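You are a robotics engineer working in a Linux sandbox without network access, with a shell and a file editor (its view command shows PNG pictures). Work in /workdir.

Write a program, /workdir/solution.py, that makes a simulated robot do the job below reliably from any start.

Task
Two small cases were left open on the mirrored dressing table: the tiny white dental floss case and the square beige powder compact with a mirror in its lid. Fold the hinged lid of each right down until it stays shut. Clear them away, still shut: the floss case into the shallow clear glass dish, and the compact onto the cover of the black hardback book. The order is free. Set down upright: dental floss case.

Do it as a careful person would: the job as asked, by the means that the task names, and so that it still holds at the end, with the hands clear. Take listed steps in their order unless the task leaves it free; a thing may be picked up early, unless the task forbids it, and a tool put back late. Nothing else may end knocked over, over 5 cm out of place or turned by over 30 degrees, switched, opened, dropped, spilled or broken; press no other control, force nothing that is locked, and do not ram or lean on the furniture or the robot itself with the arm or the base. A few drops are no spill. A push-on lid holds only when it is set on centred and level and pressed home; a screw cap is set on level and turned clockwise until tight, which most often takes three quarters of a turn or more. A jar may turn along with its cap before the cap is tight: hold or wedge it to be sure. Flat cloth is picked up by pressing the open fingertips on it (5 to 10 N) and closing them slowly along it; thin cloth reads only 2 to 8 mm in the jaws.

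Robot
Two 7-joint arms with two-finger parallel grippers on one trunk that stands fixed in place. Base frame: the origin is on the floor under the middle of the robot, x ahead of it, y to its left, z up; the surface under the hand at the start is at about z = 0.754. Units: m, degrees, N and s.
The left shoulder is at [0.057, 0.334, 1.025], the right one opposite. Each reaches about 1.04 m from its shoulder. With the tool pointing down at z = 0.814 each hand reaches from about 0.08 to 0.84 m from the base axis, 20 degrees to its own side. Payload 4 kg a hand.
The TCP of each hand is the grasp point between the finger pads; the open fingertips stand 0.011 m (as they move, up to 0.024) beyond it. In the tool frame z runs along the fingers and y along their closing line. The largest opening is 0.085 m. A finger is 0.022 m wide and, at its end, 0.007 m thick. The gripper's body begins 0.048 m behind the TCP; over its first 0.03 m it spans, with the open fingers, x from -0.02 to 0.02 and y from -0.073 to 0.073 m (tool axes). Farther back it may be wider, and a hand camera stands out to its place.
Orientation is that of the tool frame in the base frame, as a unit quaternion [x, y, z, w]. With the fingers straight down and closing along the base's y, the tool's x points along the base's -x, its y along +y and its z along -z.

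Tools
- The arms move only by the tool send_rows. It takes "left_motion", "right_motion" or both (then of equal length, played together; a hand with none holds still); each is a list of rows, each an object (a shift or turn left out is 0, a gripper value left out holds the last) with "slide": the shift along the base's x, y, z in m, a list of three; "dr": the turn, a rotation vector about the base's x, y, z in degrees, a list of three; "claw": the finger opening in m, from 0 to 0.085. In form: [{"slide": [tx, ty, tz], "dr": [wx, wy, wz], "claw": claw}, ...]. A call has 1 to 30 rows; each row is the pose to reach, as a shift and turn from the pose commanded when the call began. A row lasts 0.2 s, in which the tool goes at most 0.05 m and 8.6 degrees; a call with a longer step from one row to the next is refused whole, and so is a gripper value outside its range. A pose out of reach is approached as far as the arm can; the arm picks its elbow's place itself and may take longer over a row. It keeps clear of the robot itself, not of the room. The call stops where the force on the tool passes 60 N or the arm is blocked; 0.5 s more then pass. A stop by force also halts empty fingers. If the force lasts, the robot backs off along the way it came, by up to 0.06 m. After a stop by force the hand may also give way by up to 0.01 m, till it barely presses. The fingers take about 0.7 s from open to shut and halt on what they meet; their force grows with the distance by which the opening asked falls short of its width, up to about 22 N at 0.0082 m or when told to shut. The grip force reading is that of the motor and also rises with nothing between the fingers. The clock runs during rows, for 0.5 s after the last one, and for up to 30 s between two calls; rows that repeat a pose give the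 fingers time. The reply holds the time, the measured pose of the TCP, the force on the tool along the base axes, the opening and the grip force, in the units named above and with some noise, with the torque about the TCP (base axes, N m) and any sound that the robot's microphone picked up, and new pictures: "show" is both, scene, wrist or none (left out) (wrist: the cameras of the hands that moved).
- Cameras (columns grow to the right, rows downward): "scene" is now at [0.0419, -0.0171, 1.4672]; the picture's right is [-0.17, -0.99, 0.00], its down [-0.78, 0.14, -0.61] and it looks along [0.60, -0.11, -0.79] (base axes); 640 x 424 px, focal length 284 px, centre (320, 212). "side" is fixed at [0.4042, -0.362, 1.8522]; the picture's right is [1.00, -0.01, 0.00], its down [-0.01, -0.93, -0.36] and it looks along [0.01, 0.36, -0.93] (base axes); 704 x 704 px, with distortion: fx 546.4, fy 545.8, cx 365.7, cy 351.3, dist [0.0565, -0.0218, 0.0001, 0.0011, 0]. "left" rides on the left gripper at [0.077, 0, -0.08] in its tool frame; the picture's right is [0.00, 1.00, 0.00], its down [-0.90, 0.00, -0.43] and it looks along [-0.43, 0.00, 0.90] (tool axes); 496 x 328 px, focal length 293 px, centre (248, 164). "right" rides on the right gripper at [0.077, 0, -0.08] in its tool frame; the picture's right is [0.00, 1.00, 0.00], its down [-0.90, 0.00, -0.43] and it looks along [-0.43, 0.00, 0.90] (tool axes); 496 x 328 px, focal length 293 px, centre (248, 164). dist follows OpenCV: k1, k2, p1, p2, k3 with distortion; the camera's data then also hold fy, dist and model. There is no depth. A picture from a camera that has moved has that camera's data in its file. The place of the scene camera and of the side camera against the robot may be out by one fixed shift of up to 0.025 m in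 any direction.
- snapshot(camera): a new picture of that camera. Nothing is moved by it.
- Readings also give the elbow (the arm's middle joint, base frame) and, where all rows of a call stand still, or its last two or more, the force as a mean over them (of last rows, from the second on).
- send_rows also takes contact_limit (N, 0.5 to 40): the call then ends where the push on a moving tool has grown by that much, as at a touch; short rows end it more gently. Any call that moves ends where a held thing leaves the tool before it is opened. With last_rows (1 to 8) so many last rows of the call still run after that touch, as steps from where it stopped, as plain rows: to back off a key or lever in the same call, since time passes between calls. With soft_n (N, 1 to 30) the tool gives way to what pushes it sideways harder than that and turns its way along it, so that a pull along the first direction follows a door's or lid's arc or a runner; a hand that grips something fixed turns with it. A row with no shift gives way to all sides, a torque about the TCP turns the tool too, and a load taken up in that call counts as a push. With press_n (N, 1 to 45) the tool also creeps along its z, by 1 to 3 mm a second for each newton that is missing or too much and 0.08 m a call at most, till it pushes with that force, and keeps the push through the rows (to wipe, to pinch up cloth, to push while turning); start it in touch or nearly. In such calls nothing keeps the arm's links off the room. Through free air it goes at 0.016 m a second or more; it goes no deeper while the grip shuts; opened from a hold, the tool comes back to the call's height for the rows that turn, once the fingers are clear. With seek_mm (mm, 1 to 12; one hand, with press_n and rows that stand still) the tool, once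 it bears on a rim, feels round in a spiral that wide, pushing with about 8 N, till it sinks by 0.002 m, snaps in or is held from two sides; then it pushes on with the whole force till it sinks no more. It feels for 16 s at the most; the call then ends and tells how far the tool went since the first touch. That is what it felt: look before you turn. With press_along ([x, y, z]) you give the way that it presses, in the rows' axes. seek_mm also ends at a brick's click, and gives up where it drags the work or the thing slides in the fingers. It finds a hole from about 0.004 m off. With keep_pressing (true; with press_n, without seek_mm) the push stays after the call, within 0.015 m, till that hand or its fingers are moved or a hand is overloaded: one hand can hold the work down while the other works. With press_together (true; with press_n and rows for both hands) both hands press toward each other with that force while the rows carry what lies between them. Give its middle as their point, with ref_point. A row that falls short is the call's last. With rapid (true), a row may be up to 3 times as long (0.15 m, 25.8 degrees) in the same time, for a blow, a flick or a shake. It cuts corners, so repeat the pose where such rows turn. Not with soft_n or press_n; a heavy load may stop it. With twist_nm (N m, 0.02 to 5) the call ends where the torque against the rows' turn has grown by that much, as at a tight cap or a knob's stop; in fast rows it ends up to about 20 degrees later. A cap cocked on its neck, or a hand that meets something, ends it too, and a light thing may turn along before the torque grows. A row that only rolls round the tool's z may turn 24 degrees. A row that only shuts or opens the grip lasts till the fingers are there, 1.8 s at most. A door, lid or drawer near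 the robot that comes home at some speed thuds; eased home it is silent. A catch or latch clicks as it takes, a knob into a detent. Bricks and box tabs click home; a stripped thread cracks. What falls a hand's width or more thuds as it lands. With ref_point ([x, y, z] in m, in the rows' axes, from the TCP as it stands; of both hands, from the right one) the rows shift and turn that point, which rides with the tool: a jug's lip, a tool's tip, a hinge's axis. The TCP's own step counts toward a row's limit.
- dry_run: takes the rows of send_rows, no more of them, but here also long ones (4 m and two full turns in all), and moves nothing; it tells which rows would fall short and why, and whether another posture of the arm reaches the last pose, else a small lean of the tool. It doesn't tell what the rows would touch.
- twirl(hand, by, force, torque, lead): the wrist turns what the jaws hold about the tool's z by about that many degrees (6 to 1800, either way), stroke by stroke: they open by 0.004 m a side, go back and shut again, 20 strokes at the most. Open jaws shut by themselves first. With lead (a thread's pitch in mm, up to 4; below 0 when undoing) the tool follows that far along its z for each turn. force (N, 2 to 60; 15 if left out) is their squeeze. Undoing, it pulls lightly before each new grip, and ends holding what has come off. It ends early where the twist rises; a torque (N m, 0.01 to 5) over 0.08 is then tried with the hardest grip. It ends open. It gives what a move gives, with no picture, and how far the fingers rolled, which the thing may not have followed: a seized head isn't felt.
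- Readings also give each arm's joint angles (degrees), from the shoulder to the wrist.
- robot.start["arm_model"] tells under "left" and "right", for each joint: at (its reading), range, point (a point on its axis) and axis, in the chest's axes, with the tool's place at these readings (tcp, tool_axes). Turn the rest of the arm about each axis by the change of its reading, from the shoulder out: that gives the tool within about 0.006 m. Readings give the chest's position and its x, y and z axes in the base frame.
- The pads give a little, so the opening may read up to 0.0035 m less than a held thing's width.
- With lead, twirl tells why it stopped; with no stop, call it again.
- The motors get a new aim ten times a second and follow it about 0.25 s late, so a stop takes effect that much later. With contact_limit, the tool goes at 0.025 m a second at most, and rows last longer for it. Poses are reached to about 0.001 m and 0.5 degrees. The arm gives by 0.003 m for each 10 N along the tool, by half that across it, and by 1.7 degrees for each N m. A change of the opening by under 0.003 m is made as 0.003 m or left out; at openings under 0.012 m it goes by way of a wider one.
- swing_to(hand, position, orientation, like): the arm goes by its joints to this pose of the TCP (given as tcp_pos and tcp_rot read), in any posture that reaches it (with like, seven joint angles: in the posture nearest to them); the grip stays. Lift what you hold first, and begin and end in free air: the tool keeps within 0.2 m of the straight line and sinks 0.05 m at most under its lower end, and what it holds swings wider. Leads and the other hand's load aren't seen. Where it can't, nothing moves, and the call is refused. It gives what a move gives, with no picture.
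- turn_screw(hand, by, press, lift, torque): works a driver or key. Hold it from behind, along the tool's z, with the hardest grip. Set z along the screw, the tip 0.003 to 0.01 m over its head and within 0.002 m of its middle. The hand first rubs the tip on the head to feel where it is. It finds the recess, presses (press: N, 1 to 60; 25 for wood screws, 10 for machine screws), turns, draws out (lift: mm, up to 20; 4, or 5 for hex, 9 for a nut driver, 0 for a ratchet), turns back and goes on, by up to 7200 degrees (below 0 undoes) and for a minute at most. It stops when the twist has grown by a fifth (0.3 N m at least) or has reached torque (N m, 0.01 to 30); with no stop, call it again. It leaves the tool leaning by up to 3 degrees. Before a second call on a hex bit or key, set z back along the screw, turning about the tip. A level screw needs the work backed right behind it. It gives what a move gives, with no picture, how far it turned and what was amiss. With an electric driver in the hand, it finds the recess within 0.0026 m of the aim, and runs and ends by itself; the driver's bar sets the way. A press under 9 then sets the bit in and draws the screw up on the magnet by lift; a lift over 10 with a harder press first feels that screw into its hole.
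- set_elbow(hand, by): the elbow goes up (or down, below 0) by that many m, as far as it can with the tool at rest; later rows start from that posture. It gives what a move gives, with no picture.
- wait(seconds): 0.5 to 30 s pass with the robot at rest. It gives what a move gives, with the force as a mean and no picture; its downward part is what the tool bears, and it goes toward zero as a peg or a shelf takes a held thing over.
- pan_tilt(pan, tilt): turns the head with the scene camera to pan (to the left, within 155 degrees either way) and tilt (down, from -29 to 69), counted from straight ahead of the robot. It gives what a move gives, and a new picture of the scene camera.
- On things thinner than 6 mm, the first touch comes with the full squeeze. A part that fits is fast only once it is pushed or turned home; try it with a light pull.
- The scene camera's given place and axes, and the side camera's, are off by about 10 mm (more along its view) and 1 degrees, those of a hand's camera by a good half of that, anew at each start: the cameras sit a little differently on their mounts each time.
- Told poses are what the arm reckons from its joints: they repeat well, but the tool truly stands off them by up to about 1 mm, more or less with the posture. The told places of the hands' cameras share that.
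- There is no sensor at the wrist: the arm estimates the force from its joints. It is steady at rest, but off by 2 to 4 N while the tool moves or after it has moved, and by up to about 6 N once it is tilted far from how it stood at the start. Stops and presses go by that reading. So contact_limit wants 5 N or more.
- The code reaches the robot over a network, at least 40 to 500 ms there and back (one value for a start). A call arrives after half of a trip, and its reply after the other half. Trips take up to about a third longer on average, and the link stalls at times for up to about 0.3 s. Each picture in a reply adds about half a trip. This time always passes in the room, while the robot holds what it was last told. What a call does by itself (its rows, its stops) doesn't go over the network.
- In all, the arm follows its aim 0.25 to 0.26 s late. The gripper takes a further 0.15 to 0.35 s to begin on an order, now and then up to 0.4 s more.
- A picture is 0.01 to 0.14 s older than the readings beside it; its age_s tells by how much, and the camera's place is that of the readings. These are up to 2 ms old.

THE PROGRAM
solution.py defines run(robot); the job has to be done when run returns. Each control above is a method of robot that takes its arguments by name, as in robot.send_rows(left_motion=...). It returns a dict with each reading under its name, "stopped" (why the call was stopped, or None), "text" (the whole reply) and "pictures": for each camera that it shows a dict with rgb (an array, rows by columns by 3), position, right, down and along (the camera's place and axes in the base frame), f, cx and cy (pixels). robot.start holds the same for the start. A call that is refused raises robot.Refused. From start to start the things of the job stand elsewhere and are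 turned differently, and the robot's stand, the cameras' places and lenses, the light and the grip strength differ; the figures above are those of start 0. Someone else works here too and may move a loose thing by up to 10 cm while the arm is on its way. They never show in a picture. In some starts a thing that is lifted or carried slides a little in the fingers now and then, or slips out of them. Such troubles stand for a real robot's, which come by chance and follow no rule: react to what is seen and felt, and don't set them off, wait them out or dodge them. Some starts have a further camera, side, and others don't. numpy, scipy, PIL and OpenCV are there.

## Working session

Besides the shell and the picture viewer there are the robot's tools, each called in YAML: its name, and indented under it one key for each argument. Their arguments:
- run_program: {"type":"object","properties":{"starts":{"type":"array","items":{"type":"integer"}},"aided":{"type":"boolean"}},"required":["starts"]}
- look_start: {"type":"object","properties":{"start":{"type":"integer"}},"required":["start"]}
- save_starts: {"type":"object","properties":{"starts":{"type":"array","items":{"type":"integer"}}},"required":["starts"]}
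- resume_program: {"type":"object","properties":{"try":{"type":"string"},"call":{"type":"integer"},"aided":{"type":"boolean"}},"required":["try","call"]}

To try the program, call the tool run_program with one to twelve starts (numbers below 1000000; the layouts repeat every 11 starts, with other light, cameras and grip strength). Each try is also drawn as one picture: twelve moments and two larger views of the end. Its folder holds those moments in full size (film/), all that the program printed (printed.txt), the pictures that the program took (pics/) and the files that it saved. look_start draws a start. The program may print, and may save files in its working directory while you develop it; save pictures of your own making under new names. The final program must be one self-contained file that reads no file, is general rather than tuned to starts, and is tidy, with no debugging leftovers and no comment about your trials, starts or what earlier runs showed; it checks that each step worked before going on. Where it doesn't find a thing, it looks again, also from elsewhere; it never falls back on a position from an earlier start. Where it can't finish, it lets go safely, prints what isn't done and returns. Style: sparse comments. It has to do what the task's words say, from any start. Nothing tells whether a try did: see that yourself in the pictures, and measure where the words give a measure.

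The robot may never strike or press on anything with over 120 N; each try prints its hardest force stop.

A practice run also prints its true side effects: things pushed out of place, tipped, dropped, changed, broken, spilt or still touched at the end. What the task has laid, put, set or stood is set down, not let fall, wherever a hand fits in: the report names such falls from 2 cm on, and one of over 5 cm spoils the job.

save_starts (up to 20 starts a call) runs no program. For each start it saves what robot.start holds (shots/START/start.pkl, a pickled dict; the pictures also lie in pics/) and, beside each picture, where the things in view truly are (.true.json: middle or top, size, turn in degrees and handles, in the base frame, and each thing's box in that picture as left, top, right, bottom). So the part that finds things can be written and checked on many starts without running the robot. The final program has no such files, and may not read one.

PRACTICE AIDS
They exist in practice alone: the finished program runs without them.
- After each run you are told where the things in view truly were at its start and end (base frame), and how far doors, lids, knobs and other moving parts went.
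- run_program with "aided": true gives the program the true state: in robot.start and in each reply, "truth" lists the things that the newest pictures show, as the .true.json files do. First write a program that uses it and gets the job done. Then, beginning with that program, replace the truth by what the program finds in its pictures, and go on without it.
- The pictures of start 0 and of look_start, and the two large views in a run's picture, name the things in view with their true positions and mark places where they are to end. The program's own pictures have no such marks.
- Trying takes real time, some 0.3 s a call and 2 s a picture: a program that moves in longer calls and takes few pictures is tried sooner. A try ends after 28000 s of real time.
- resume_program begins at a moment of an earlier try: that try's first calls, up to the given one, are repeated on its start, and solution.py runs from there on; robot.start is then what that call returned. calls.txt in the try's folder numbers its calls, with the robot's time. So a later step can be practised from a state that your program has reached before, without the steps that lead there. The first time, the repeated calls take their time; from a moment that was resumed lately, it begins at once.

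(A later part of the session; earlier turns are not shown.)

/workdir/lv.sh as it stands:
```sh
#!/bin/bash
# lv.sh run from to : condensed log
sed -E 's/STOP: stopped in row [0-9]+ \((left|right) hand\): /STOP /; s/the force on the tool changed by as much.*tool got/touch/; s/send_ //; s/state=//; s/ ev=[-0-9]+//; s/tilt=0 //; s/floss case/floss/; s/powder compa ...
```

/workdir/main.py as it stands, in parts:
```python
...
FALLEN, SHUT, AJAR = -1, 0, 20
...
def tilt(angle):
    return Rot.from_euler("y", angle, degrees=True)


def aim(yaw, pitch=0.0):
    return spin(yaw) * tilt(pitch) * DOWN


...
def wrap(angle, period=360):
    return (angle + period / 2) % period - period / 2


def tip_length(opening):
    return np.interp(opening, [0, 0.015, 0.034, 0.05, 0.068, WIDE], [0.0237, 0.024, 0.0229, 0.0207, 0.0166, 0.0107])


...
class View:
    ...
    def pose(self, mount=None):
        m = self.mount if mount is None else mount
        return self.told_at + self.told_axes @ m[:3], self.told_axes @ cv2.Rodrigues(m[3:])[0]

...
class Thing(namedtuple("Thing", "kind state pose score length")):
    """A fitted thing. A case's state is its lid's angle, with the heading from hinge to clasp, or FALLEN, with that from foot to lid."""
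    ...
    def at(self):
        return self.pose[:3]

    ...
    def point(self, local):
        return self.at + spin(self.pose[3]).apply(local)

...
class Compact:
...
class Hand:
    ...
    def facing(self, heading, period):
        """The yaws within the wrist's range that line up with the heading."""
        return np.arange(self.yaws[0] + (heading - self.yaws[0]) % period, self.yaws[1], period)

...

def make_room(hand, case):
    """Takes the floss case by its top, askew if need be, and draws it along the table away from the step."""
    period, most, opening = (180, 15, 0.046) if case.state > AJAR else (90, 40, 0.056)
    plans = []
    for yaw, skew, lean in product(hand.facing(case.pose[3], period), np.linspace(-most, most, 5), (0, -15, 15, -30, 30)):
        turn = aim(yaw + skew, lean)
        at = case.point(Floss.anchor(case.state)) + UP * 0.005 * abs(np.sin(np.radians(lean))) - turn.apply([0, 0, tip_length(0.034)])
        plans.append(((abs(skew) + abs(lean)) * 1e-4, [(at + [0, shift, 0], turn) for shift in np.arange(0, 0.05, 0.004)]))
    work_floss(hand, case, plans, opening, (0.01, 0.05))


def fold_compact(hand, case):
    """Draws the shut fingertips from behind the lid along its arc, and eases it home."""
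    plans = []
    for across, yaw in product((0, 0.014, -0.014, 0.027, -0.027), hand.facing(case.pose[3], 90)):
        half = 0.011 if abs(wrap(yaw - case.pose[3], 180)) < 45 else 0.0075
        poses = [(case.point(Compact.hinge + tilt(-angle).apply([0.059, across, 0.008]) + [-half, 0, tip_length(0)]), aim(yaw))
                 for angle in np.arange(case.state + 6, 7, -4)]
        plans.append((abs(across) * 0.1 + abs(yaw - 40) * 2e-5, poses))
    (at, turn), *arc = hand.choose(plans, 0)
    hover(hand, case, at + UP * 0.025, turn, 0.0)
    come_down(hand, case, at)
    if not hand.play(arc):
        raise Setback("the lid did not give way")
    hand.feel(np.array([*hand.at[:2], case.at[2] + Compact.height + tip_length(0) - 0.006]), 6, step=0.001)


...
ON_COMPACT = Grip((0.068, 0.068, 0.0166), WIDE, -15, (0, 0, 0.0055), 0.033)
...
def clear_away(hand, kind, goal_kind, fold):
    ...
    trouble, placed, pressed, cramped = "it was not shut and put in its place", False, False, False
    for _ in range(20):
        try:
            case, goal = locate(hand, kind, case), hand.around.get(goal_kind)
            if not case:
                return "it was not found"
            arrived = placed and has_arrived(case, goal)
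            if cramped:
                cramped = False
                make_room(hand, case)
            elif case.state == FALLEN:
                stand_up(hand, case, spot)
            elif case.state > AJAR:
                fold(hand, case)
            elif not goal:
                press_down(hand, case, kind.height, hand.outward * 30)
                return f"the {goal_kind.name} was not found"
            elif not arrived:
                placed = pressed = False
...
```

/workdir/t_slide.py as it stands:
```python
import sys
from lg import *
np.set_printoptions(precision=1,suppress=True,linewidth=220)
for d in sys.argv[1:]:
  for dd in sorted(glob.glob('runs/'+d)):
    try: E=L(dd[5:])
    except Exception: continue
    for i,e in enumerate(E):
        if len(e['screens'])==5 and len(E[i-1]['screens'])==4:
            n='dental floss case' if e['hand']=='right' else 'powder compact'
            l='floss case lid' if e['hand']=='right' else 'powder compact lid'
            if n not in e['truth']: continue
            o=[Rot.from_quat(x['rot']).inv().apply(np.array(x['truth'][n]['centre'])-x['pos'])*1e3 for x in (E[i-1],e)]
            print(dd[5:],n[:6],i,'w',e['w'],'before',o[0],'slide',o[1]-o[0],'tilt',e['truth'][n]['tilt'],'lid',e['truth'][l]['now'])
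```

```bash
cd /workdir && python - <<'EOF'
s=open('main.py').read()
def rep(a,b):
    global s
    assert s.count(a)==1,(a,s.count(a))
    s=s.replace(a,b)
rep('''def make_room(hand, case):
    """Takes the floss case by its top, askew if need be, and draws it along the table away from the step."""
    period, most, opening = (180, 15, 0.046) if case.state > AJAR else (90, 40, 0.056)
    plans = []
''','''def make_room(hand, case, spot):
    """Takes the floss case by its top, askew if need be, and draws it along the table towards the free spot."""
    period, most, opening = (180, 15, 0.046) if case.state > AJAR else (90, 40, 0.056)
    way = (spot - case.at) * [1, 1, 0]
    shifts, plans = np.linspace(0, way * min(1, 0.06 / np.linalg.norm(way)), 16), []
''')
rep('''[(at + [0, shift, 0], turn) for shift in np.arange(0, 0.05, 0.004)]''','''[(at + shift, turn) for shift in shifts]''')
rep('''                cramped = False
                make_room(hand, case)
''','''                cramped, spot = False, np.array([spot[0], max(spot[1], case.at[1] + 0.04), spot[2]])
                make_room(hand, case, spot)
''')
open('main.py','w').write(s)
EOF
cat main.py dbg.py > solution.py
cat > t_room.py <<'EOF'
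import main as M
from main import *
class Rb: start={s+k:v for s in('left','right') for k,v in (('_grip_width',.085),('_tcp_pos',[0,0,1]),('_tcp_rot',[0,1,0,0]))}
class Ok(Exception): pass
def stop(*a,**k): raise Ok
M.hover=stop
def can(f,*a):
    try: f(*a)
    except Ok: return True
    except NoRoom: return False
T=lambda k,s,*p:Thing(k,s,np.array(p,float),1,1)
h=Hand(Rb,'right',[.42,-.22,1.08],0,(-200,0),.93,.05,0,0)
print('floss: share of headings with room (direct / with make_room), dish right at the step')
for st in (100,SHUT,FALLEN):
  for dx in (0,.1):
    h.around={Step:T(Step,0,.6,-.378,.8,0),Dish:T(Dish,0,.5+dx,-.428,.8,0)}; out=[]
    for d in (.025,.03,.035,.04,.05,.06,.07,.08,.093):
        a=b=0
        for hd in range(0,180,15):
            c=T(Floss,st,.5,-.378+d,.754,hd+(180 if hd%30 else 0)); spot=np.array([.5,-.28,.754])
            ok=can(fold_floss,h,c) if st>20 else can(deliver,h,c,h.around[Dish]) if st==0 else can(stand_up,h,c,spot+[0,.1,0])
            a+=ok; b+=ok or can(make_room,h,c,spot)
        out.append(f'{d*1e3:.0f}:{a}/{b}')
    print(st,dx,*out)
print('righting',[can(stand_up,h,T(Floss,FALLEN,.6,-.378+d,.754,180),np.array([.6,-.378+d,.754])) for d in (.06,.07,.08,.09)])
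h=Hand(Rb,'left',[.42,.32,1.08],0,(-45,190),.995,.085,0,0)
h.around={BottleCap:T(BottleCap,0,.585,.28,.947,0),Book:T(Book,0,.736,.339,.886,0)}
print('compact (fold,pick) failures of 12 headings')
for x in (.46,.49,.51,.53,.55,.58,.61):
    out=[]
    for y in (.21,.24,.27,.30,.33,.36,.39,.42):
        if np.hypot(x-.585,y-.28)<.075 or np.hypot(x-.616,y-.318)<.07: out.append('  -  '); continue
        f=p=0
        for hd in range(0,360,30):
            c=T(Compact,100,x,y,.8,hd+7); f+=not can(fold_compact,h,c); p+=not can(deliver,h,c._replace(state=0),h.around[Book])
        out.append(f'{f:2},{p:2}')
    print(x,*out)
EOF
python t_room.py
```

```text
floss: share of headings with room (direct / with make_room), dish right at the step
100 0 25:0/5 30:0/9 35:2/12 40:2/12 50:5/12 60:8/12 70:8/12 80:10/12 93:12/12
100 0.1 25:2/5 30:2/9 35:5/12 40:8/12 50:12/12 60:12/12 70:12/12 80:12/12 93:12/12
0 0 25:1/12 30:3/12 35:5/12 40:5/12 50:7/12 60:9/12 70:12/12 80:12/12 93:12/12
0 0.1 25:1/12 30:3/12 35:5/12 40:5/12 50:12/12 60:12/12 70:12/12 80:12/12 93:12/12
-1 0 25:2/12 30:6/12 35:6/12 40:10/12 50:12/12 60:12/12 70:12/12 80:12/12 93:12/12
-1 0.1 25:2/12 30:6/12 35:6/12 40:10/12 50:12/12 60:12/12 70:12/12 80:12/12 93:12/12
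righting [False, True, True, True]
compact (fold,pick) failures of 12 headings
0.46  0, 0  0, 0  0, 0  0, 0  0, 0  0, 0  0, 0  0, 0
0.49  0, 0  0, 0  1, 0  0, 0  0, 0  0, 0  0, 0  0, 0
0.51  0, 0  0, 0  1, 0  1, 0  0, 0  0, 0  0, 0  0, 0
0.53  0, 0   -     -     -     -    2, 0  0, 0  0, 0
0.55  1, 0   -     -     -     -    0, 8  0, 0  0, 0
0.58   -     -     -     -     -     -    0, 0  0, 0
0.61   -     -     -     -     -     -    2, 0  2, 0
```

```bash
cd /workdir && python - <<'EOF'
s=open('main.py').read()
def rep(a,b):
    global s
    assert s.count(a)==1,(a,s.count(a))
    s=s.replace(a,b)
rep('''    for across, yaw in product((0, 0.014, -0.014, 0.027, -0.027), hand.facing(case.pose[3], 90)):
        half = 0.011 if abs(wrap(yaw - case.pose[3], 180)) < 45 else 0.0075
        poses = [(case.point(Compact.hinge + tilt(-angle).apply([0.059, across, 0.008]) + [-half, 0, tip_length(0)]), aim(yaw))
                 for angle in np.arange(case.state + 6, 7, -4)]
        plans.append((abs(across) * 0.1 + abs(yaw - 40) * 2e-5, poses))
''','''    for across, yaw, lean in product((0, 0.014, -0.014, 0.027, -0.027), hand.facing(case.pose[3], 90), (0, -15)):
        half, turn = 0.011 if abs(wrap(yaw - case.pose[3], 180)) < 45 else 0.0075, tilt(lean) * aim(yaw)
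        tips = [case.point(Compact.hinge + tilt(-angle).apply([0.059, across, 0.008]) - [half, 0, 0]) for angle in np.arange(case.state + 6, 7, -4)]
        plans.append((abs(across) * 0.1 + abs(yaw - 40) * 2e-5 - lean * 6e-4, [(tip - turn.apply([0, 0, tip_length(0)]), turn) for tip in tips]))
''')
open('main.py','w').write(s)
EOF
cat > t_room2.py <<'EOF'
exec(open('t_room.py').read().split("h=Hand(Rb,'right'")[0])
h=Hand(Rb,'left',[.42,.32,1.08],0,(-45,190),.995,.085,0,0)
h.around={BottleCap:T(BottleCap,0,.585,.28,.947,0),Book:T(Book,0,.736,.339,.886,0)}
G=ON_COMPACT
for x in (.49,.51,.53,.55,.57,.59,.61):
    out=[]
    for y in (.21,.24,.27,.30,.33,.35,.37,.39,.42):
        if np.hypot(x-.585,y-.28)<.075 or np.hypot(x-.616,y-.318)<.07: out.append('     -     '); continue
        f=0; p=[0,0,0]
        for hd in range(0,360,30):
            c=T(Compact,100,x,y,.8,hd+7); f+=not can(fold_compact,h,c)
            for i,l in enumerate((-15,0,-30)):
                M.ON_COMPACT=G._replace(lean=l); p[i]+=not can(deliver,h,c._replace(state=0),h.around[Book])
        out.append(f'{f:2}|{p[0]:2},{p[1]:2},{p[2]:2}')
    print(x,*out,sep='  ')
EOF
python t_room2.py
```

```text
0.49   0| 0, 0, 0   0| 0, 0, 0   1| 0, 0, 0   0| 0, 0, 0   0| 0, 0, 0   0| 0, 0, 0   0| 0, 0, 0   0| 0, 0, 0   0| 0, 0, 0
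0.51   0| 0, 0, 0   0| 0, 0, 0   1| 0, 0, 0   0| 0, 4, 0   0| 0, 4, 0   0| 0, 0, 0   0| 0, 0, 0   0| 0, 0, 0   0| 0, 0, 0
0.53   0| 0, 0, 0       -            -            -            -        1| 4, 4, 4   0| 0, 0, 0   0| 0, 0, 0   0| 0, 0, 0
0.55   1| 0, 0, 0       -            -            -            -        1| 8, 8, 4   0| 4, 8, 4   0| 0, 0, 0   0| 0, 0, 0
0.57       -            -            -            -            -            -            -        0| 0, 0, 0   0| 0, 0, 0
0.59       -            -            -            -            -            -            -        0| 0, 0, 4   0| 0, 0, 0
0.61       -            -            -            -            -            -            -        2| 0, 4, 4   2| 0, 4, 0
```

```bash
cd /workdir && cat main.py dbg.py > solution.py
```

```text
(no output)
```

run_program:
  starts: [102,103,1,5]
  aided: true

```text
start 102: the program ran to its end; ended at 569 s after 185 calls; force stops 0; side effects: none; picture: runs/018_start102/film.png
truly, at the start (base frame, m): floss case lid middle [0.559, -0.046, 0.781], turned to 100.7 degrees (shut 0.0, open 115.0); powder compact lid middle [0.536, 0.415, 0.845], turned to 100.0 degrees (shut 0.0, open 125.0); dental floss case middle [0.566, -0.061, 0.767], turned 25.0 degrees; crystal dish middle [0.663, -0.348, 0.816], turned -5.0 degrees; powder compact middle [0.508, 0.448, 0.805], turned 131.0 degrees; black hardback book middle [0.787, 0.439, 0.878], turned 180.0 degrees; bottle cap middle [0.636, 0.38, 0.932], turned -150.0 degrees; splash mask bottle middle [0.636, 0.38, 0.867], turned -150.0 degrees; jar lid middle [0.666, 0.418, 0.829], turned -90.0 degrees; small glass jar middle [0.666, 0.418, 0.816], turned -90.0 degrees; jar lid middle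 [0.649, 0.21, 0.774], turned -90.0 degrees; torn-off sachet strip middle [0.607, -0.014, 0.754], its own corners [[0.654, 0.006, 0.754], [0.549, -0.012, 0.754], [0.547, -0.035, 0.754], [0.67, -0.013, 0.754]], 100% lying open; torn mask sachet middle [0.57, 0.105, 0.758], its own corners [[0.64, 0.04, 0.757], [0.644, 0.165, 0.757], [0.503, 0.169, 0.76], [0.498, 0.045, 0.759]], 100% lying open; black jar middle [0.649, 0.21, 0.766], turned -90.0 degrees; used backing paper middle [0.594, 0.101, 0.763], its own corners [[0.531, 0.143, 0.764], [0.545, 0.145, 0.764], [0.583, 0.049, 0.765], [0.568, 0.047, 0.761]], 58% lying open; gold beaded ring middle [0.74, 0.212, 0.837], turned 180.0 degrees
truly, at the end (base frame, m): floss case lid middle [0.661, -0.347, 0.834], turned to -0.0 degrees (shut 0.0, open 115.0); powder compact lid middle [0.778, 0.456, 0.901], turned to 0.2 degrees (shut 0.0, open 125.0); dental floss case middle [0.661, -0.347, 0.818], turned 150.0 degrees; crystal dish middle [0.663, -0.348, 0.816], turned -5.0 degrees; powder compact middle [0.778, 0.456, 0.892], turned 15.0 degrees; black hardback book middle [0.787, 0.439, 0.878], turned 180.0 degrees; bottle cap middle [0.636, 0.38, 0.932], turned -150.0 degrees; splash mask bottle middle [0.636, 0.38, 0.867], turned -150.0 degrees; jar lid middle [0.666, 0.418, 0.829], turned -90.0 degrees; small glass jar middle [0.666, 0.418, 0.816], turned -90.0 degrees; jar lid middle [0.649, 0.21, 0.774], turned -90.0 degrees; black jar middle [0.649, 0.21, 0.766], turned -90.0 degrees; small picture frame middle [0.683, -0.473, 0.856], turned -121.0 degrees; gold beaded ring middle [0.74, 0.212, 0.837], turned 180.0 degrees; torn mask sachet middle [0.57, 0.105, 0.758], its own corners [[0.64, 0.04, 0.757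], [0.644, 0.165, 0.757], [0.503, 0.169, 0.76], [0.498, 0.045, 0.759]], 100% lying open; gold bead bracelet middle [0.759, 0.273, 0.839], turned -140.0 degrees
truly, parts that move: floss case lid turns from 0 (shut) to 115 (open) degrees: 100.7 at the start, -0 to 100.8 on the way, -0 at the end; powder compact lid turns from 0 (shut) to 125 (open) degrees: 100 at the start, -0 to 100 on the way, 0.2 at the end; dressing table top right drawer slides from 0 (shut) to 273 (open) mm: 0 at the start, 0 to 0 on the way, 0 at the end; dressing table wide drawer slides from 0 (shut) to 257 (open) mm: 0 at the start, 0 to 0 on the way, 0 at the end; dressing table second right drawer slides from 0 (shut) to 273 (open) mm: 0 at the start, 0 to 0 on the way, 0 at the end; book cover turns from 0 (shut) to 175 (open) degrees: -0 at the start, -0 to -0 on the way, -0 at the end; jewelry box top drawer slides from 0 (shut) to 95 (open) mm: 0 at the start, 0 to 0 on the way, 0 at the end; dressing table top left drawer slides from 0 (shut) to 273 (open) mm: 0 at the start, 0 to 0 on the way, 0 at the end
The floss case is shut and in its place.
Not done with the powder compact: the arm did not get there.

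start 103: the program ran to its end; ended at 369 s after 135 calls; force stops 0; side effects: none; picture: runs/018_start103/film.png
truly, at the start (base frame, m): floss case lid middle [0.451, -0.22, 0.781], turned to 100.7 degrees (shut 0.0, open 115.0); powder compact lid middle [0.502, 0.339, 0.845], turned to 100.0 degrees (shut 0.0, open 125.0); dental floss case middle [0.468, -0.224, 0.767], turned 76.0 degrees; crystal dish middle [0.524, -0.379, 0.816], turned 40.0 degrees; powder compact middle [0.467, 0.364, 0.805], turned 144.0 degrees; black hardback book middle [0.737, 0.389, 0.878], turned 180.0 degrees; bottle cap middle [0.586, 0.33, 0.932], turned -150.0 degrees; splash mask bottle middle [0.586, 0.33, 0.867], turned -150.0 degrees; jar lid middle [0.616, 0.368, 0.829], turned -90.0 degrees; small glass jar middle [0.616, 0.368, 0.816], turned -90.0 degrees; book cover middle [0.738, 0.389, 0.886], turned to -0.0 degrees (shut 0.0, open 175.0); jar lid middle [0.599, 0.16, 0.774], turned -90.0 degrees; gold bead bracelet middle [0.709, 0.223, 0.839], turned -140.0 degrees; torn-off sachet strip middle [0.557, -0.064, 0.754], its own corners [[0.604, -0.044, 0.754], [0.499, -0.062, 0.754], [0.497, -0.085, 0.754], [0.62, -0.063, 0.754]], 100% lying open; gold beaded ring middle [0.69, 0.162, 0.837], turned 180.0 degrees; black jar middle [0.599, 0.16, 0.766], turned -90.0 degrees
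truly, at the end (base frame, m): floss case lid middle [0.523, -0.38, 0.834], turned to -0.0 degrees (shut 0.0, open 115.0); powder compact lid middle [0.729, 0.403, 0.901], turned to -0.0 degrees (shut 0.0, open 125.0); dental floss case middle [0.523, -0.38, 0.818], turned 150.0 degrees; crystal dish middle [0.524, -0.379, 0.816], turned 40.0 degrees; powder compact middle [0.729, 0.404, 0.892], turned -165.0 degrees; black hardback book middle [0.737, 0.389, 0.878], turned 180.0 degrees; bottle cap middle [0.586, 0.33, 0.932], turned -150.0 degrees; splash mask bottle middle [0.586, 0.33, 0.867], turned -150.0 degrees; jar lid middle [0.616, 0.368, 0.829], turned -90.0 degrees; small glass jar middle [0.616, 0.368, 0.816], turned -90.0 degrees; book cover middle [0.738, 0.389, 0.886], turned to -0.0 degrees (shut 0.0, open 175.0); torn-off sachet strip middle [0.557, -0.064, 0.754], its own corners [[0.604, -0.044, 0.754], [0.499, -0.062, 0.754], [0.497, -0.085, 0.754], [0.62, -0.063, 0.754]], 100% lying open; jar lid middle [0.599, 0.16, 0.774], turned -90.0 degrees; jar lid middle [0.565, 0.59, 0.839], turned -90.0 degrees; gold bead bracelet middle [0.709, 0.223, 0.839], turned -140.0 degrees; gold beaded ring middle [0.69, 0.162, 0.837], turned 180.0 degrees
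truly, parts that move: floss case lid turns from 0 (shut) to 115 (open) degrees: 100.7 at the start, -0 to 101 on the way, -0 at the end; powder compact lid turns from 0 (shut) to 125 (open) degrees: 100 at the start, -0 to 100 on the way, -0 at the end; book cover turns from 0 (shut) to 175 (open) degrees: -0 at the start, -0 to -0 on the way, -0 at the end; dressing table top right drawer slides from 0 (shut) to 273 (open) mm: 0 at the start, 0 to 0 on the way, 0 at the end; dressing table wide drawer slides from 0 (shut) to 257 (open) mm: 0 at the start, 0 to 0 on the way, 0 at the end; dressing table second right drawer slides from 0 (shut) to 273 (open) mm: 0 at the start, 0 to 0 on the way, 0 at the end; jewelry box top drawer slides from 0 (shut) to 95 (open) mm: 0 at the start, 0 to 0 on the way, 0 at the end; dressing table top left drawer slides from 0 (shut) to 273 (open) mm: 0 at the start, 0 to 0 on the way, 0 at the end
The floss case is shut and in its place.
The powder compact is shut and in its place.

start 1: the program ran to its end; ended at 509 s after 192 calls; force stops 0; side effects: none; picture: runs/018_start1/film.png
truly, at the start (base frame, m): floss case lid middle [0.534, -0.187, 0.781], turned to 100.7 degrees (shut 0.0, open 115.0); powder compact lid middle [0.593, 0.368, 0.845], turned to 100.0 degrees (shut 0.0, open 125.0); dental floss case middle [0.534, -0.17, 0.767], turned -178.0 degrees; crystal dish middle [0.509, -0.394, 0.816], turned 160.0 degrees; powder compact middle [0.55, 0.37, 0.805], turned 177.0 degrees; black hardback book middle [0.787, 0.389, 0.878], turned 180.0 degrees; bottle cap middle [0.636, 0.33, 0.932], turned -150.0 degrees; splash mask bottle middle [0.636, 0.33, 0.867], turned -150.0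 degrees; jar lid middle [0.666, 0.368, 0.829], turned -90.0 degrees; jar lid middle [0.649, 0.16, 0.774], turned -90.0 degrees; black jar middle [0.649, 0.16, 0.766], turned -90.0 degrees; gold bead bracelet middle [0.759, 0.223, 0.839], turned -140.0 degrees; gold beaded ring middle [0.74, 0.162, 0.837], turned 180.0 degrees; book cover middle [0.788, 0.389, 0.886], turned to -0.0 degrees (shut 0.0, open 175.0); jar lid middle [0.615, 0.59, 0.839], turned -90.0 degrees; torn-off sachet strip middle [0.607, -0.064, 0.754], its own corners [[0.654, -0.044, 0.754], [0.549, -0.062, 0.754], [0.547, -0.085, 0.754], [0.67, -0.063, 0.754]], 100% lying open
truly, at the end (base frame, m): floss case lid middle [0.509, -0.393, 0.834], turned to -0.0 degrees (shut 0.0, open 115.0); powder compact lid middle [0.779, 0.404, 0.901], turned to 0.1 degrees (shut 0.0, open 125.0); dental floss case middle [0.509, -0.393, 0.818], turned 150.0 degrees; crystal dish middle [0.509, -0.394, 0.816], turned 160.0 degrees; powder compact middle [0.779, 0.404, 0.892], turned -165.0 degrees; black hardback book middle [0.787, 0.389, 0.878], turned 180.0 degrees; bottle cap middle [0.636, 0.33, 0.932], turned -150.0 degrees; splash mask bottle middle [0.636, 0.33, 0.867], turned -150.0 degrees; jar lid middle [0.666, 0.368, 0.829], turned -90.0 degrees; small glass jar middle [0.666, 0.368, 0.816], turned -90.0 degrees; torn-off sachet strip middle [0.607, -0.064, 0.754], its own corners [[0.654, -0.044, 0.754], [0.549, -0.062, 0.754], [0.547, -0.085, 0.754], [0.67, -0.063, 0.754]], 100% lying open; jar lid middle [0.615, 0.59, 0.839], turned -90.0 degrees; bamboo stirrer middle [0.491, 0.61, 0.803], turned 3.0 degrees; jar lid middle [0.649, 0.16, 0.774], turned -90.0 degrees; book cover middle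 [0.788, 0.389, 0.886], turned to -0.0 degrees (shut 0.0, open 175.0); clay mask jar middle [0.615, 0.59, 0.821], turned -90.0 degrees
truly, parts that move: floss case lid turns from 0 (shut) to 115 (open) degrees: 100.7 at the start, -0 to 101.1 on the way, -0 at the end; powder compact lid turns from 0 (shut) to 125 (open) degrees: 100 at the start, -0 to 100 on the way, 0.1 at the end; book cover turns from 0 (shut) to 175 (open) degrees: -0 at the start, -0 to -0 on the way, -0 at the end; dressing table wide drawer slides from 0 (shut) to 257 (open) mm: 0 at the start, 0 to 0 on the way, 0 at the end; dressing table top right drawer slides from 0 (shut) to 273 (open) mm: 0 at the start, 0 to 0 on the way, 0 at the end; dressing table second right drawer slides from 0 (shut) to 273 (open) mm: 0 at the start, 0 to 0 on the way, 0 at the end; jewelry box top drawer slides from 0 (shut) to 95 (open) mm: 0 at the start, 0 to 0 on the way, 0 at the end; dressing table top left drawer slides from 0 (shut) to 273 (open) mm: 0 at the start, 0 to 0 on the way, 0 at the end
The floss case is shut and in its place.
Not done with the powder compact: the arm did not get there.

start 5: the program ran to its end; ended at 557 s after 186 calls; force stops 0; side effects: none; picture: runs/018_start5/film.png
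truly, at the start (base frame, m): floss case lid middle [0.51, -0.162, 0.781], turned to 100.7 degrees (shut 0.0, open 115.0); powder compact lid middle [0.568, 0.306, 0.845], turned to 100.0 degrees (shut 0.0, open 125.0); dental floss case middle [0.507, -0.145, 0.767], turned -168.0 degrees; crystal dish middle [0.524, -0.432, 0.816], turned -52.0 degrees; powder compact middle [0.53, 0.325, 0.805], turned 153.0 degrees; black hardback book middle [0.787, 0.389, 0.878], turned 180.0 degrees; bottle cap middle [0.636, 0.33, 0.932], turned -150.0 degrees; splash mask bottle middle [0.636, 0.33, 0.867], turned -150.0 degrees; torn-off sachet strip middle [0.607, -0.064, 0.754], its own corners [[0.654, -0.044, 0.754], [0.549, -0.062, 0.754], [0.547, -0.085, 0.754], [0.67, -0.063, 0.754]], 100% lying open; jar lid middle [0.649, 0.16, 0.774], turned -90.0 degrees; torn mask sachet middle [0.57, 0.055, 0.758], its own corners [[0.64, -0.01, 0.757], [0.644, 0.115, 0.757], [0.503, 0.119, 0.76], [0.497, -0.005, 0.759]], 100% lying open; used backing paper middle [0.594, 0.051, 0.763], its own corners [[0.531, 0.093, 0.764], [0.545, 0.095, 0.764], [0.583, -0.001, 0.765], [0.568, -0.003, 0.761]], 58% lying open; jar lid middle [0.666, 0.368, 0.829], turned -90.0 degrees; black jar middle [0.649, 0.16, 0.766], turned -90.0 degrees; gold beaded ring middle [0.74, 0.162, 0.837], turned 180.0 degrees; flower stopper middle [0.741, 0.066, 0.851], turned -128.0 degrees
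truly, at the end (base frame, m): floss case lid middle [0.523, -0.432, 0.834], turned to -0.0 degrees (shut 0.0, open 115.0); powder compact lid middle [0.778, 0.406, 0.901], turned to -0.0 degrees (shut 0.0, open 125.0); dental floss case middle [0.523, -0.432, 0.818], turned -30.0 degrees; crystal dish middle [0.524, -0.432, 0.816], turned -52.0 degrees; powder compact middle [0.779, 0.406, 0.892], turned -165.0 degrees; black hardback book middle [0.787, 0.389, 0.878], turned 180.0 degrees; bottle cap middle [0.636, 0.33, 0.932], turned -150.0 degrees; splash mask bottle middle [0.636, 0.33, 0.867], turned -150.0 degrees; jar lid middle [0.666, 0.368, 0.829], turned -90.0 degrees; small glass jar middle [0.666, 0.368, 0.816], turned -90.0 degrees; torn-off sachet strip middle [0.607, -0.064, 0.754], its own corners [[0.654, -0.044, 0.754], [0.549, -0.062, 0.754], [0.547, -0.085, 0.754], [0.67, -0.063, 0.754]], 100% lying open; bamboo stirrer middle [0.491, 0.61, 0.803], turned 3.0 degrees; jar lid middle [0.615, 0.59, 0.839], turned -90.0 degrees; jar lid middle [0.649, 0.16, 0.774], turned -90.0 degrees; book cover middle [0.788, 0.389, 0.886], turned to -0.0 degrees (shut 0.0, open 175.0); black jar middle [0.649, 0.16, 0.766], turned -90.0 degrees
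truly, parts that move: floss case lid turns from 0 (shut) to 115 (open) degrees: 100.7 at the start, -0 to 101.1 on the way, -0 at the end; powder compact lid turns from 0 (shut) to 125 (open) degrees: 100 at the start, -0 to 100 on the way, -0 at the end; book cover turns from 0 (shut) to 175 (open) degrees: -0 at the start, -0 to -0 on the way, -0 at the end; dressing table wide drawer slides from 0 (shut) to 257 (open) mm: 0 at the start, 0 to 0 on the way, 0 at the end; dressing table top right drawer slides from 0 (shut) to 273 (open) mm: 0 at the start, 0 to 0 on the way, 0 at the end; dressing table second right drawer slides from 0 (shut) to 273 (open) mm: 0 at the start, 0 to 0 on the way, 0 at the end; jewelry box top drawer slides from 0 (shut) to 95 (open) mm: 0 at the start, 0 to 0 on the way, 0 at the end; dressing table top left drawer slides from 0 (shut) to 273 (open) mm: 0 at the start, 0 to 0 on the way, 0 at the end
The floss case is shut and in its place.
Not done with the powder compact: the arm did not get there.
```

```bash
cd /workdir && for s in 102 103 1 5; do echo == $s; ./lv.sh 018_start$s | grep -v '  #\|CHECK.*True\|>> press_down\|>> set_down\|>> carry\|FIND [bg]' | awk '/did not get/{n++} n<2' | cut -c1-150; done; ./lv.sh 018_start1 | tail -12; python t_slide.py '018_*'
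```

```text
== 102
  21.9 FIND floss [0, 1, 2, 3, 4, 5] 100 [0.5659, -0.0616, 0.7536] h=-64.5 sc=0.39 | true [0.566, -0.061, 0.767] h=-65 z=[0.754, 0.781] lid=100.7
  52.6 FIND floss [9, 10, 11] 100 [0.5658, -0.0614, 0.7539] h=-64.5 sc=0.59 | true [0.566, -0.061, 0.767] h=-65 z=[0.754, 0.781] lid=100.7
  52.6 >> fold_floss
  79.8 FIND floss [14, 15, 16] 50 [0.5671, -0.0635, 0.7541] h=-65.1 sc=0.56 | true [0.567, -0.063, 0.767] h=-65 z=[0.754, 0.781] lid=48.7
  79.8 >> fold_floss
 108.6 FIND floss [19, 20, 21] 0 [0.5667, -0.0624, 0.7539] h=-64.8 sc=0.60 | true [0.567, -0.062, 0.767] h=-65 z=[0.754, 0.781] lid=-0.0
 108.6 >> pick_up
 155.5 FIND floss [25, 26, 27] 0 [0.6613, -0.3484, 0.8035] h=-119.3 sc=0.52 | true [0.661, -0.347, 0.818] h=60 z=[0.805, 0.832] lid=-0.0
 174.7 FIND floss [29, 30, 31] 0 [0.6611, -0.3478, 0.8052] h=60.9 sc=0.48 | true [0.661, -0.347, 0.818] h=60 z=[0.805, 0.832] lid=-0.0
 195.4 FIND compact [33, 34, 35, 36, 37] 100 [0.5093, 0.4484, 0.799] h=130.8 sc=0.51 | true [0.508, 0.448, 0.805] h=131 z=[0.8, 0.811] lid=100.0
 225.1 FIND compact [41, 42, 43] 100 [0.5092, 0.4484, 0.7996] h=130.6 sc=0.53 | true [0.508, 0.448, 0.805] h=131 z=[0.8, 0.811] lid=100.0
 225.1 >> fold_compact
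 260.0 FIND compact [46, 47, 48] 0 [0.5091, 0.4487, 0.7996] h=131.3 sc=0.52 | true [0.508, 0.448, 0.805] h=131 z=[0.8, 0.811] lid=-0.0
 260.0 >> pick_up
 288.8 !! carry it slipped out of the fingers
 297.5 FIND compact [51, 52, 53] 0 [0.513, 0.4465, 0.7982] h=129.8 sc=0.57 | true [0.512, 0.447, 0.805] h=130 z=[0.8, 0.811] lid=-0.0
 308.1 FIND compact [54, 55, 56] 0 [0.5124, 0.447, 0.7998] h=129.6 sc=0.52 | true [0.512, 0.447, 0.805] h=130 z=[0.8, 0.811] lid=-0.0
 308.1 >> pick_up
 359.5 FIND compact [60, 61, 62] 0 [0.778, 0.4559, 0.8885] h=105.2 sc=0.63 | true [0.778, 0.456, 0.892] h=15 z=[0.887, 0.898] lid=0.2
 364.1 !! press_down the arm did not get there
 370.4 FIND compact [63, 64, 65] 0 [0.7781, 0.4561, 0.8883] h=105.2 sc=0.64 | true [0.778, 0.456, 0.892] h=15 z=[0.887, 0.898] lid=0.2
== 103
  18.8 FIND floss [0, 1, 2, 3, 4, 5] 100 [0.4664, -0.2248, 0.7529] h=-13.3 sc=0.48 | true [0.468, -0.224, 0.767] h=-14 z=[0.754, 0.781] lid=100.7
  46.0 FIND floss [9, 10, 11] 100 [0.4667, -0.2247, 0.7534] h=-13.8 sc=0.57 | true [0.468, -0.224, 0.767] h=-14 z=[0.754, 0.781] lid=100.7
  46.0 >> fold_floss
  50.3 CHECK floss 12 False 100 [0.4705, -0.2195, 0.7534] h=-20.2 sc=0.15 shift [3.9, 5.2, 0.0, -6.4] | true [0.488, -0.163, 0.767] h=22 z=[0.754, 0.7
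  50.3 !! fold_floss it is no longer where it was
  57.6 FIND floss [13, 14, 15] 100 [0.4933, -0.1434, 0.7538] h=36.4 sc=0.46 | true [0.494, -0.144, 0.767] h=36 z=[0.754, 0.781] lid=100.9
  64.8 FIND floss [16, 17, 18] 100 [0.4937, -0.1441, 0.7539] h=35.8 sc=0.55 | true [0.494, -0.144, 0.767] h=36 z=[0.754, 0.781] lid=100.9
  64.8 >> fold_floss
  92.3 FIND floss [21, 22, 23] 50 [0.4954, -0.1429, 0.7543] h=35.3 sc=0.47 | true [0.496, -0.143, 0.767] h=36 z=[0.754, 0.781] lid=48.2
  92.3 >> fold_floss
 120.8 FIND floss [26, 27, 28] 0 [0.4939, -0.1427, 0.7546] h=36.3 sc=0.56 | true [0.495, -0.143, 0.767] h=36 z=[0.754, 0.781] lid=-0.0
 120.8 >> pick_up
 158.6 FIND floss [32, 33, 34] 0 [0.5214, -0.3798, 0.8037] h=60.3 sc=0.57 | true [0.522, -0.38, 0.818] h=60 z=[0.805, 0.832] lid=-0.0
 175.6 FIND floss [36, 37, 38] 0 [0.5216, -0.3797, 0.8042] h=60.6 sc=0.54 | true [0.523, -0.38, 0.818] h=60 z=[0.805, 0.832] lid=-0.0
 192.9 FIND compact [40, 41, 42, 43, 44] 100 [0.4663, 0.3629, 0.8] h=144.1 sc=0.59 | true [0.467, 0.364, 0.805] h=144 z=[0.8, 0.811] lid=100.0
 217.0 FIND compact [48, 49, 50] 100 [0.4667, 0.3629, 0.8005] h=143.7 sc=0.59 | true [0.467, 0.364, 0.805] h=144 z=[0.8, 0.811] lid=100.0
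 217.0 >> fold_compact
 248.6 FIND compact [53, 54, 55] 0 [0.4663, 0.3633, 0.8005] h=143.7 sc=0.61 | true [0.467, 0.364, 0.805] h=144 z=[0.8, 0.811] lid=-0.0
 248.6 >> pick_up
 275.9 !! carry it slipped out of the fingers
 283.6 FIND compact [58, 59, 60] 0 [0.4578, 0.361, 0.7999] h=140.6 sc=0.68 | true [0.459, 0.362, 0.805] h=141 z=[0.8, 0.811] lid=-0.0
 293.4 FIND compact [61, 62, 63] 0 [0.4578, 0.3615, 0.8001] h=141.0 sc=0.60 | true [0.459, 0.362, 0.805] h=141 z=[0.8, 0.811] lid=-0.0
 293.4 >> pick_up
 340.5 FIND compact [67, 68, 69] 0 [0.7274, 0.4032, 0.8885] h=105.1 sc=0.73 | true [0.728, 0.404, 0.892] h=-165 z=[0.887, 0.898] lid=-0.0
 357.8 FIND compact [71, 72, 73] 0 [0.7287, 0.403, 0.8884] h=105.1 sc=0.68 | true [0.729, 0.404, 0.892] h=-165 z=[0.887, 0.898] lid=-0.0
== 1
  18.0 FIND floss [0, 1, 2, 3, 4, 5] 100 [0.5347, -0.1705, 0.7523] h=90.8 sc=0.42 | true [0.534, -0.17, 0.767] h=92 z=[0.754, 0.781] lid=100.7
  44.9 FIND floss [9, 10, 11] 100 [0.5337, -0.1698, 0.7538] h=91.9 sc=0.50 | true [0.534, -0.17, 0.767] h=92 z=[0.754, 0.781] lid=100.7
  44.9 >> fold_floss
  70.6 FIND floss [14, 15, 16] 40 [0.5348, -0.168, 0.7542] h=90.6 sc=0.45 | true [0.535, -0.167, 0.767] h=92 z=[0.754, 0.781] lid=46.7
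  70.6 >> fold_floss
  76.1 CHECK floss 17 False 40 [0.5351, -0.1677, 0.7542] h=91.7 sc=0.15 shift [0.4, 0.2, 0.0, 1.1] | true [0.55, -0.228, 0.767] h=83 z=[0.754, 0.781] 
  76.1 !! fold_floss it is no longer where it was
  82.8 FIND floss [18, 19, 20] 50 [0.5506, -0.2306, 0.7529] h=81.8 sc=0.43 | true [0.551, -0.232, 0.767] h=82 z=[0.754, 0.781] lid=46.5
  90.0 FIND floss [21, 22, 23] 50 [0.5507, -0.2307, 0.7539] h=82.1 sc=0.47 | true [0.551, -0.232, 0.767] h=82 z=[0.754, 0.781] lid=46.5
  90.0 >> fold_floss
 114.2 FIND floss [26, 27, 28] 0 [0.5515, -0.2327, 0.7534] h=-97.7 sc=0.60 | true [0.552, -0.233, 0.767] h=82 z=[0.754, 0.781] lid=-0.0
 114.2 >> pick_up
 149.2 FIND floss [32, 33, 34] 0 [0.5083, -0.3934, 0.8038] h=61.1 sc=0.53 | true [0.508, -0.394, 0.818] h=60 z=[0.805, 0.832] lid=0.0
 166.1 FIND floss [36, 37, 38] 0 [0.5086, -0.3931, 0.8042] h=-119.5 sc=0.52 | true [0.509, -0.393, 0.818] h=60 z=[0.805, 0.832] lid=-0.0
 183.2 FIND compact [40, 41, 42, 43, 44] 100 [0.5496, 0.3696, 0.8002] h=177.2 sc=0.59 | true [0.55, 0.37, 0.805] h=177 z=[0.8, 0.811] lid=100.0
 210.4 FIND compact [48, 49, 50] 100 [0.5499, 0.3694, 0.8003] h=177.1 sc=0.63 | true [0.55, 0.37, 0.805] h=177 z=[0.8, 0.811] lid=100.0
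 210.4 >> fold_compact
 244.3 FIND compact [53, 54, 55] 0 [0.5489, 0.3695, 0.7988] h=177.3 sc=0.67 | true [0.55, 0.37, 0.805] h=177 z=[0.8, 0.811] lid=-0.0
 244.3 >> pick_up
 269.9 !! carry it slipped out of the fingers
 276.8 FIND compact [58, 59, 60] 0 [0.5459, 0.3688, 0.7991] h=179.6 sc=0.68 | true [0.547, 0.369, 0.805] h=-180 z=[0.8, 0.811] lid=-0.0
 286.5 FIND compact [61, 62, 63] 0 [0.546, 0.3689, 0.7994] h=179.6 sc=0.68 | true [0.547, 0.369, 0.805] h=-180 z=[0.8, 0.811] lid=-0.0
 286.5 >> pick_up
 332.8 FIND compact [67, 68, 69] 0 [0.7783, 0.4034, 0.8885] h=-165.1 sc=0.76 | true [0.779, 0.404, 0.892] h=-165 z=[0.887, 0.898] lid=0.1
 337.2 !! press_down the arm did not get there
 342.1 FIND compact [70, 71, 72] 0 [0.7787, 0.4034, 0.888] h=-165.1 sc=0.74 | true [0.779, 0.404, 0.892] h=-165 z=[0.887, 0.898] lid=0.1
== 5
  20.7 FIND floss [0, 1, 2, 3, 4, 5] 100 [0.5063, -0.145, 0.7554] h=101.9 sc=0.50 | true [0.507, -0.145, 0.767] h=102 z=[0.754, 0.781] lid=100.7
  49.8 FIND floss [9, 10, 11] 100 [0.5064, -0.1454, 0.755] h=101.4 sc=0.52 | true [0.507, -0.145, 0.767] h=102 z=[0.754, 0.781] lid=100.7
  49.8 >> fold_floss
  78.0 FIND floss [14, 15, 16] 40 [0.5061, -0.1447, 0.7542] h=100.7 sc=0.43 | true [0.506, -0.143, 0.767] h=101 z=[0.754, 0.781] lid=46.1
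  78.0 >> fold_floss
 106.2 FIND floss [19, 20, 21] 0 [0.5057, -0.1418, 0.7545] h=100.1 sc=0.61 | true [0.506, -0.142, 0.767] h=101 z=[0.754, 0.781] lid=0.3
 106.2 >> pick_up
 153.7 FIND floss [25, 26, 27] 0 [0.5213, -0.4318, 0.8048] h=61.3 sc=0.53 | true [0.522, -0.432, 0.818] h=-120 z=[0.805, 0.832] lid=-0.0
 172.9 FIND floss [29, 30, 31] 0 [0.5216, -0.4316, 0.8042] h=60.8 sc=0.55 | true [0.523, -0.432, 0.818] h=-120 z=[0.805, 0.832] lid=-0.0
 192.5 FIND compact [33, 34, 35, 36, 37] 100 [0.5312, 0.3253, 0.8021] h=152.9 sc=0.55 | true [0.53, 0.325, 0.805] h=153 z=[0.8, 0.811] lid=100.0
 226.2 FIND compact [41, 42, 43] 100 [0.5309, 0.3251, 0.8005] h=153.2 sc=0.57 | true [0.53, 0.325, 0.805] h=153 z=[0.8, 0.811] lid=100.0
 226.2 >> fold_compact
 260.4 FIND compact [46, 47, 48] 0 [0.5302, 0.3247, 0.8005] h=153.7 sc=0.63 | true [0.53, 0.325, 0.805] h=153 z=[0.8, 0.811] lid=-0.0
 260.4 >> pick_up
 289.2 !! carry it slipped out of the fingers
 297.6 FIND compact [51, 52, 53] 0 [0.5267, 0.327, 0.8002] h=154.3 sc=0.67 | true [0.526, 0.327, 0.805] h=154 z=[0.8, 0.811] lid=-0.0
 308.0 FIND compact [54, 55, 56] 0 [0.5267, 0.3269, 0.8003] h=154.6 sc=0.64 | true [0.526, 0.327, 0.805] h=154 z=[0.8, 0.811] lid=-0.0
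 308.0 >> pick_up
 359.2 FIND compact [60, 61, 62] 0 [0.7789, 0.4057, 0.8887] h=-165.4 sc=0.71 | true [0.779, 0.406, 0.892] h=-165 z=[0.887, 0.898] lid=-0.0
 364.1 !! press_down the arm did not get there
 370.4 FIND compact [63, 64, 65] 0 [0.7791, 0.4058, 0.8888] h=-165.3 sc=0.71 | true [0.779, 0.406, 0.892] h=-165 z=[0.887, 0.898] lid=-0.0
 489.9   #185 l 6 at [0.7219, 0.3939, 1.0747] F [-0.6, 0.0, 0.5] w 0.0 j [3, 11, 113, 173]
 489.9 !! press_down the arm did not get there
 491.5   #186 l 2 at [0.7161, 0.3925, 1.0848] F [-1.7, 0.7, 0.8] w 0.0853 j [12, 8, 108, 174]
 493.3   #187 l 5 at [0.6907, 0.3529, 1.0665] F [-1.8, -1.8, 1.7] w 0.0853 j [59, 12, 72, 145]
 495.0   #188 l 5 at [0.734, 0.338, 1.0773] F [-1.1, -0.9, 0.3] w 0.0853 j [2, 8, 112, 124]
 495.0 FIND compact [115, 116, 117] 0 [0.7785, 0.4032, 0.8886] h=-165.2 sc=0.75 | true [0.779, 0.404, 0.892] h=-165 z=[0.887, 0.898] lid=0.1
 495.0 >> press_down
 502.5   #189 l 7 at [0.7427, 0.3548, 1.0561] F [-1.8, -0.5, -1.4] w 0.0 j [1, 15, 111, 133]
 502.5 !! press_down the arm did not get there
 503.5   #190 l 1 at [0.7414, 0.3547, 1.0603] F [-0.9, 0.2, -0.7] w 0.0 j [1, 15, 111, 133]
 506.4   #191 l 7 at [0.4701, 0.3549, 1.0597] F [-0.2, -0.6, -0.4] w 0.0 j [93, 10, 72, 125]
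 508.8   #192 swing l 0 at [0.4201, 0.3198, 1.0798] F [-2.3, -1.0, -0.6] w 0.0 j [92, 9, 81, 139]
018_start1 dental 31 w 0.0147 before [-0.9 -0.  17.6] slide [ 0.8 -0.1 -0.7] tilt 0 lid 0.0
018_start1 powder 66 w 0.068 before [-0.7  0.2 17.8] slide [-0.1 -0.1 -0.4] tilt 0 lid 0.1
018_start102 dental 24 w 0.0147 before [ 1.2 -1.2 18.7] slide [ 0.2  1.1 -0.3] tilt 0 lid -0.0
018_start102 powder 59 w 0.0679 before [ 0.3  0.3 16.8] slide [ 1.8 -0.4  1.8] tilt 2 lid 0.9
018_start103 dental 31 w 0.0148 before [-0.3  2.3 18.1] slide [-0.2 -2.4 -0.8] tilt 0 lid 0.0
018_start103 powder 66 w 0.068 before [-1.3  0.3 17.6] slide [ 0.  -0.8  2.2] tilt 4 lid 0.2
018_start5 dental 24 w 0.0147 before [ 1.9 -0.4 18.5] slide [-0.7  0.7 -0.8] tilt 0 lid -0.0
018_start5 powder 59 w 0.068 before [ 0.7 -0.4 16.9] slide [-0.1  1.  -0.7] tilt 0 lid 0.0
```

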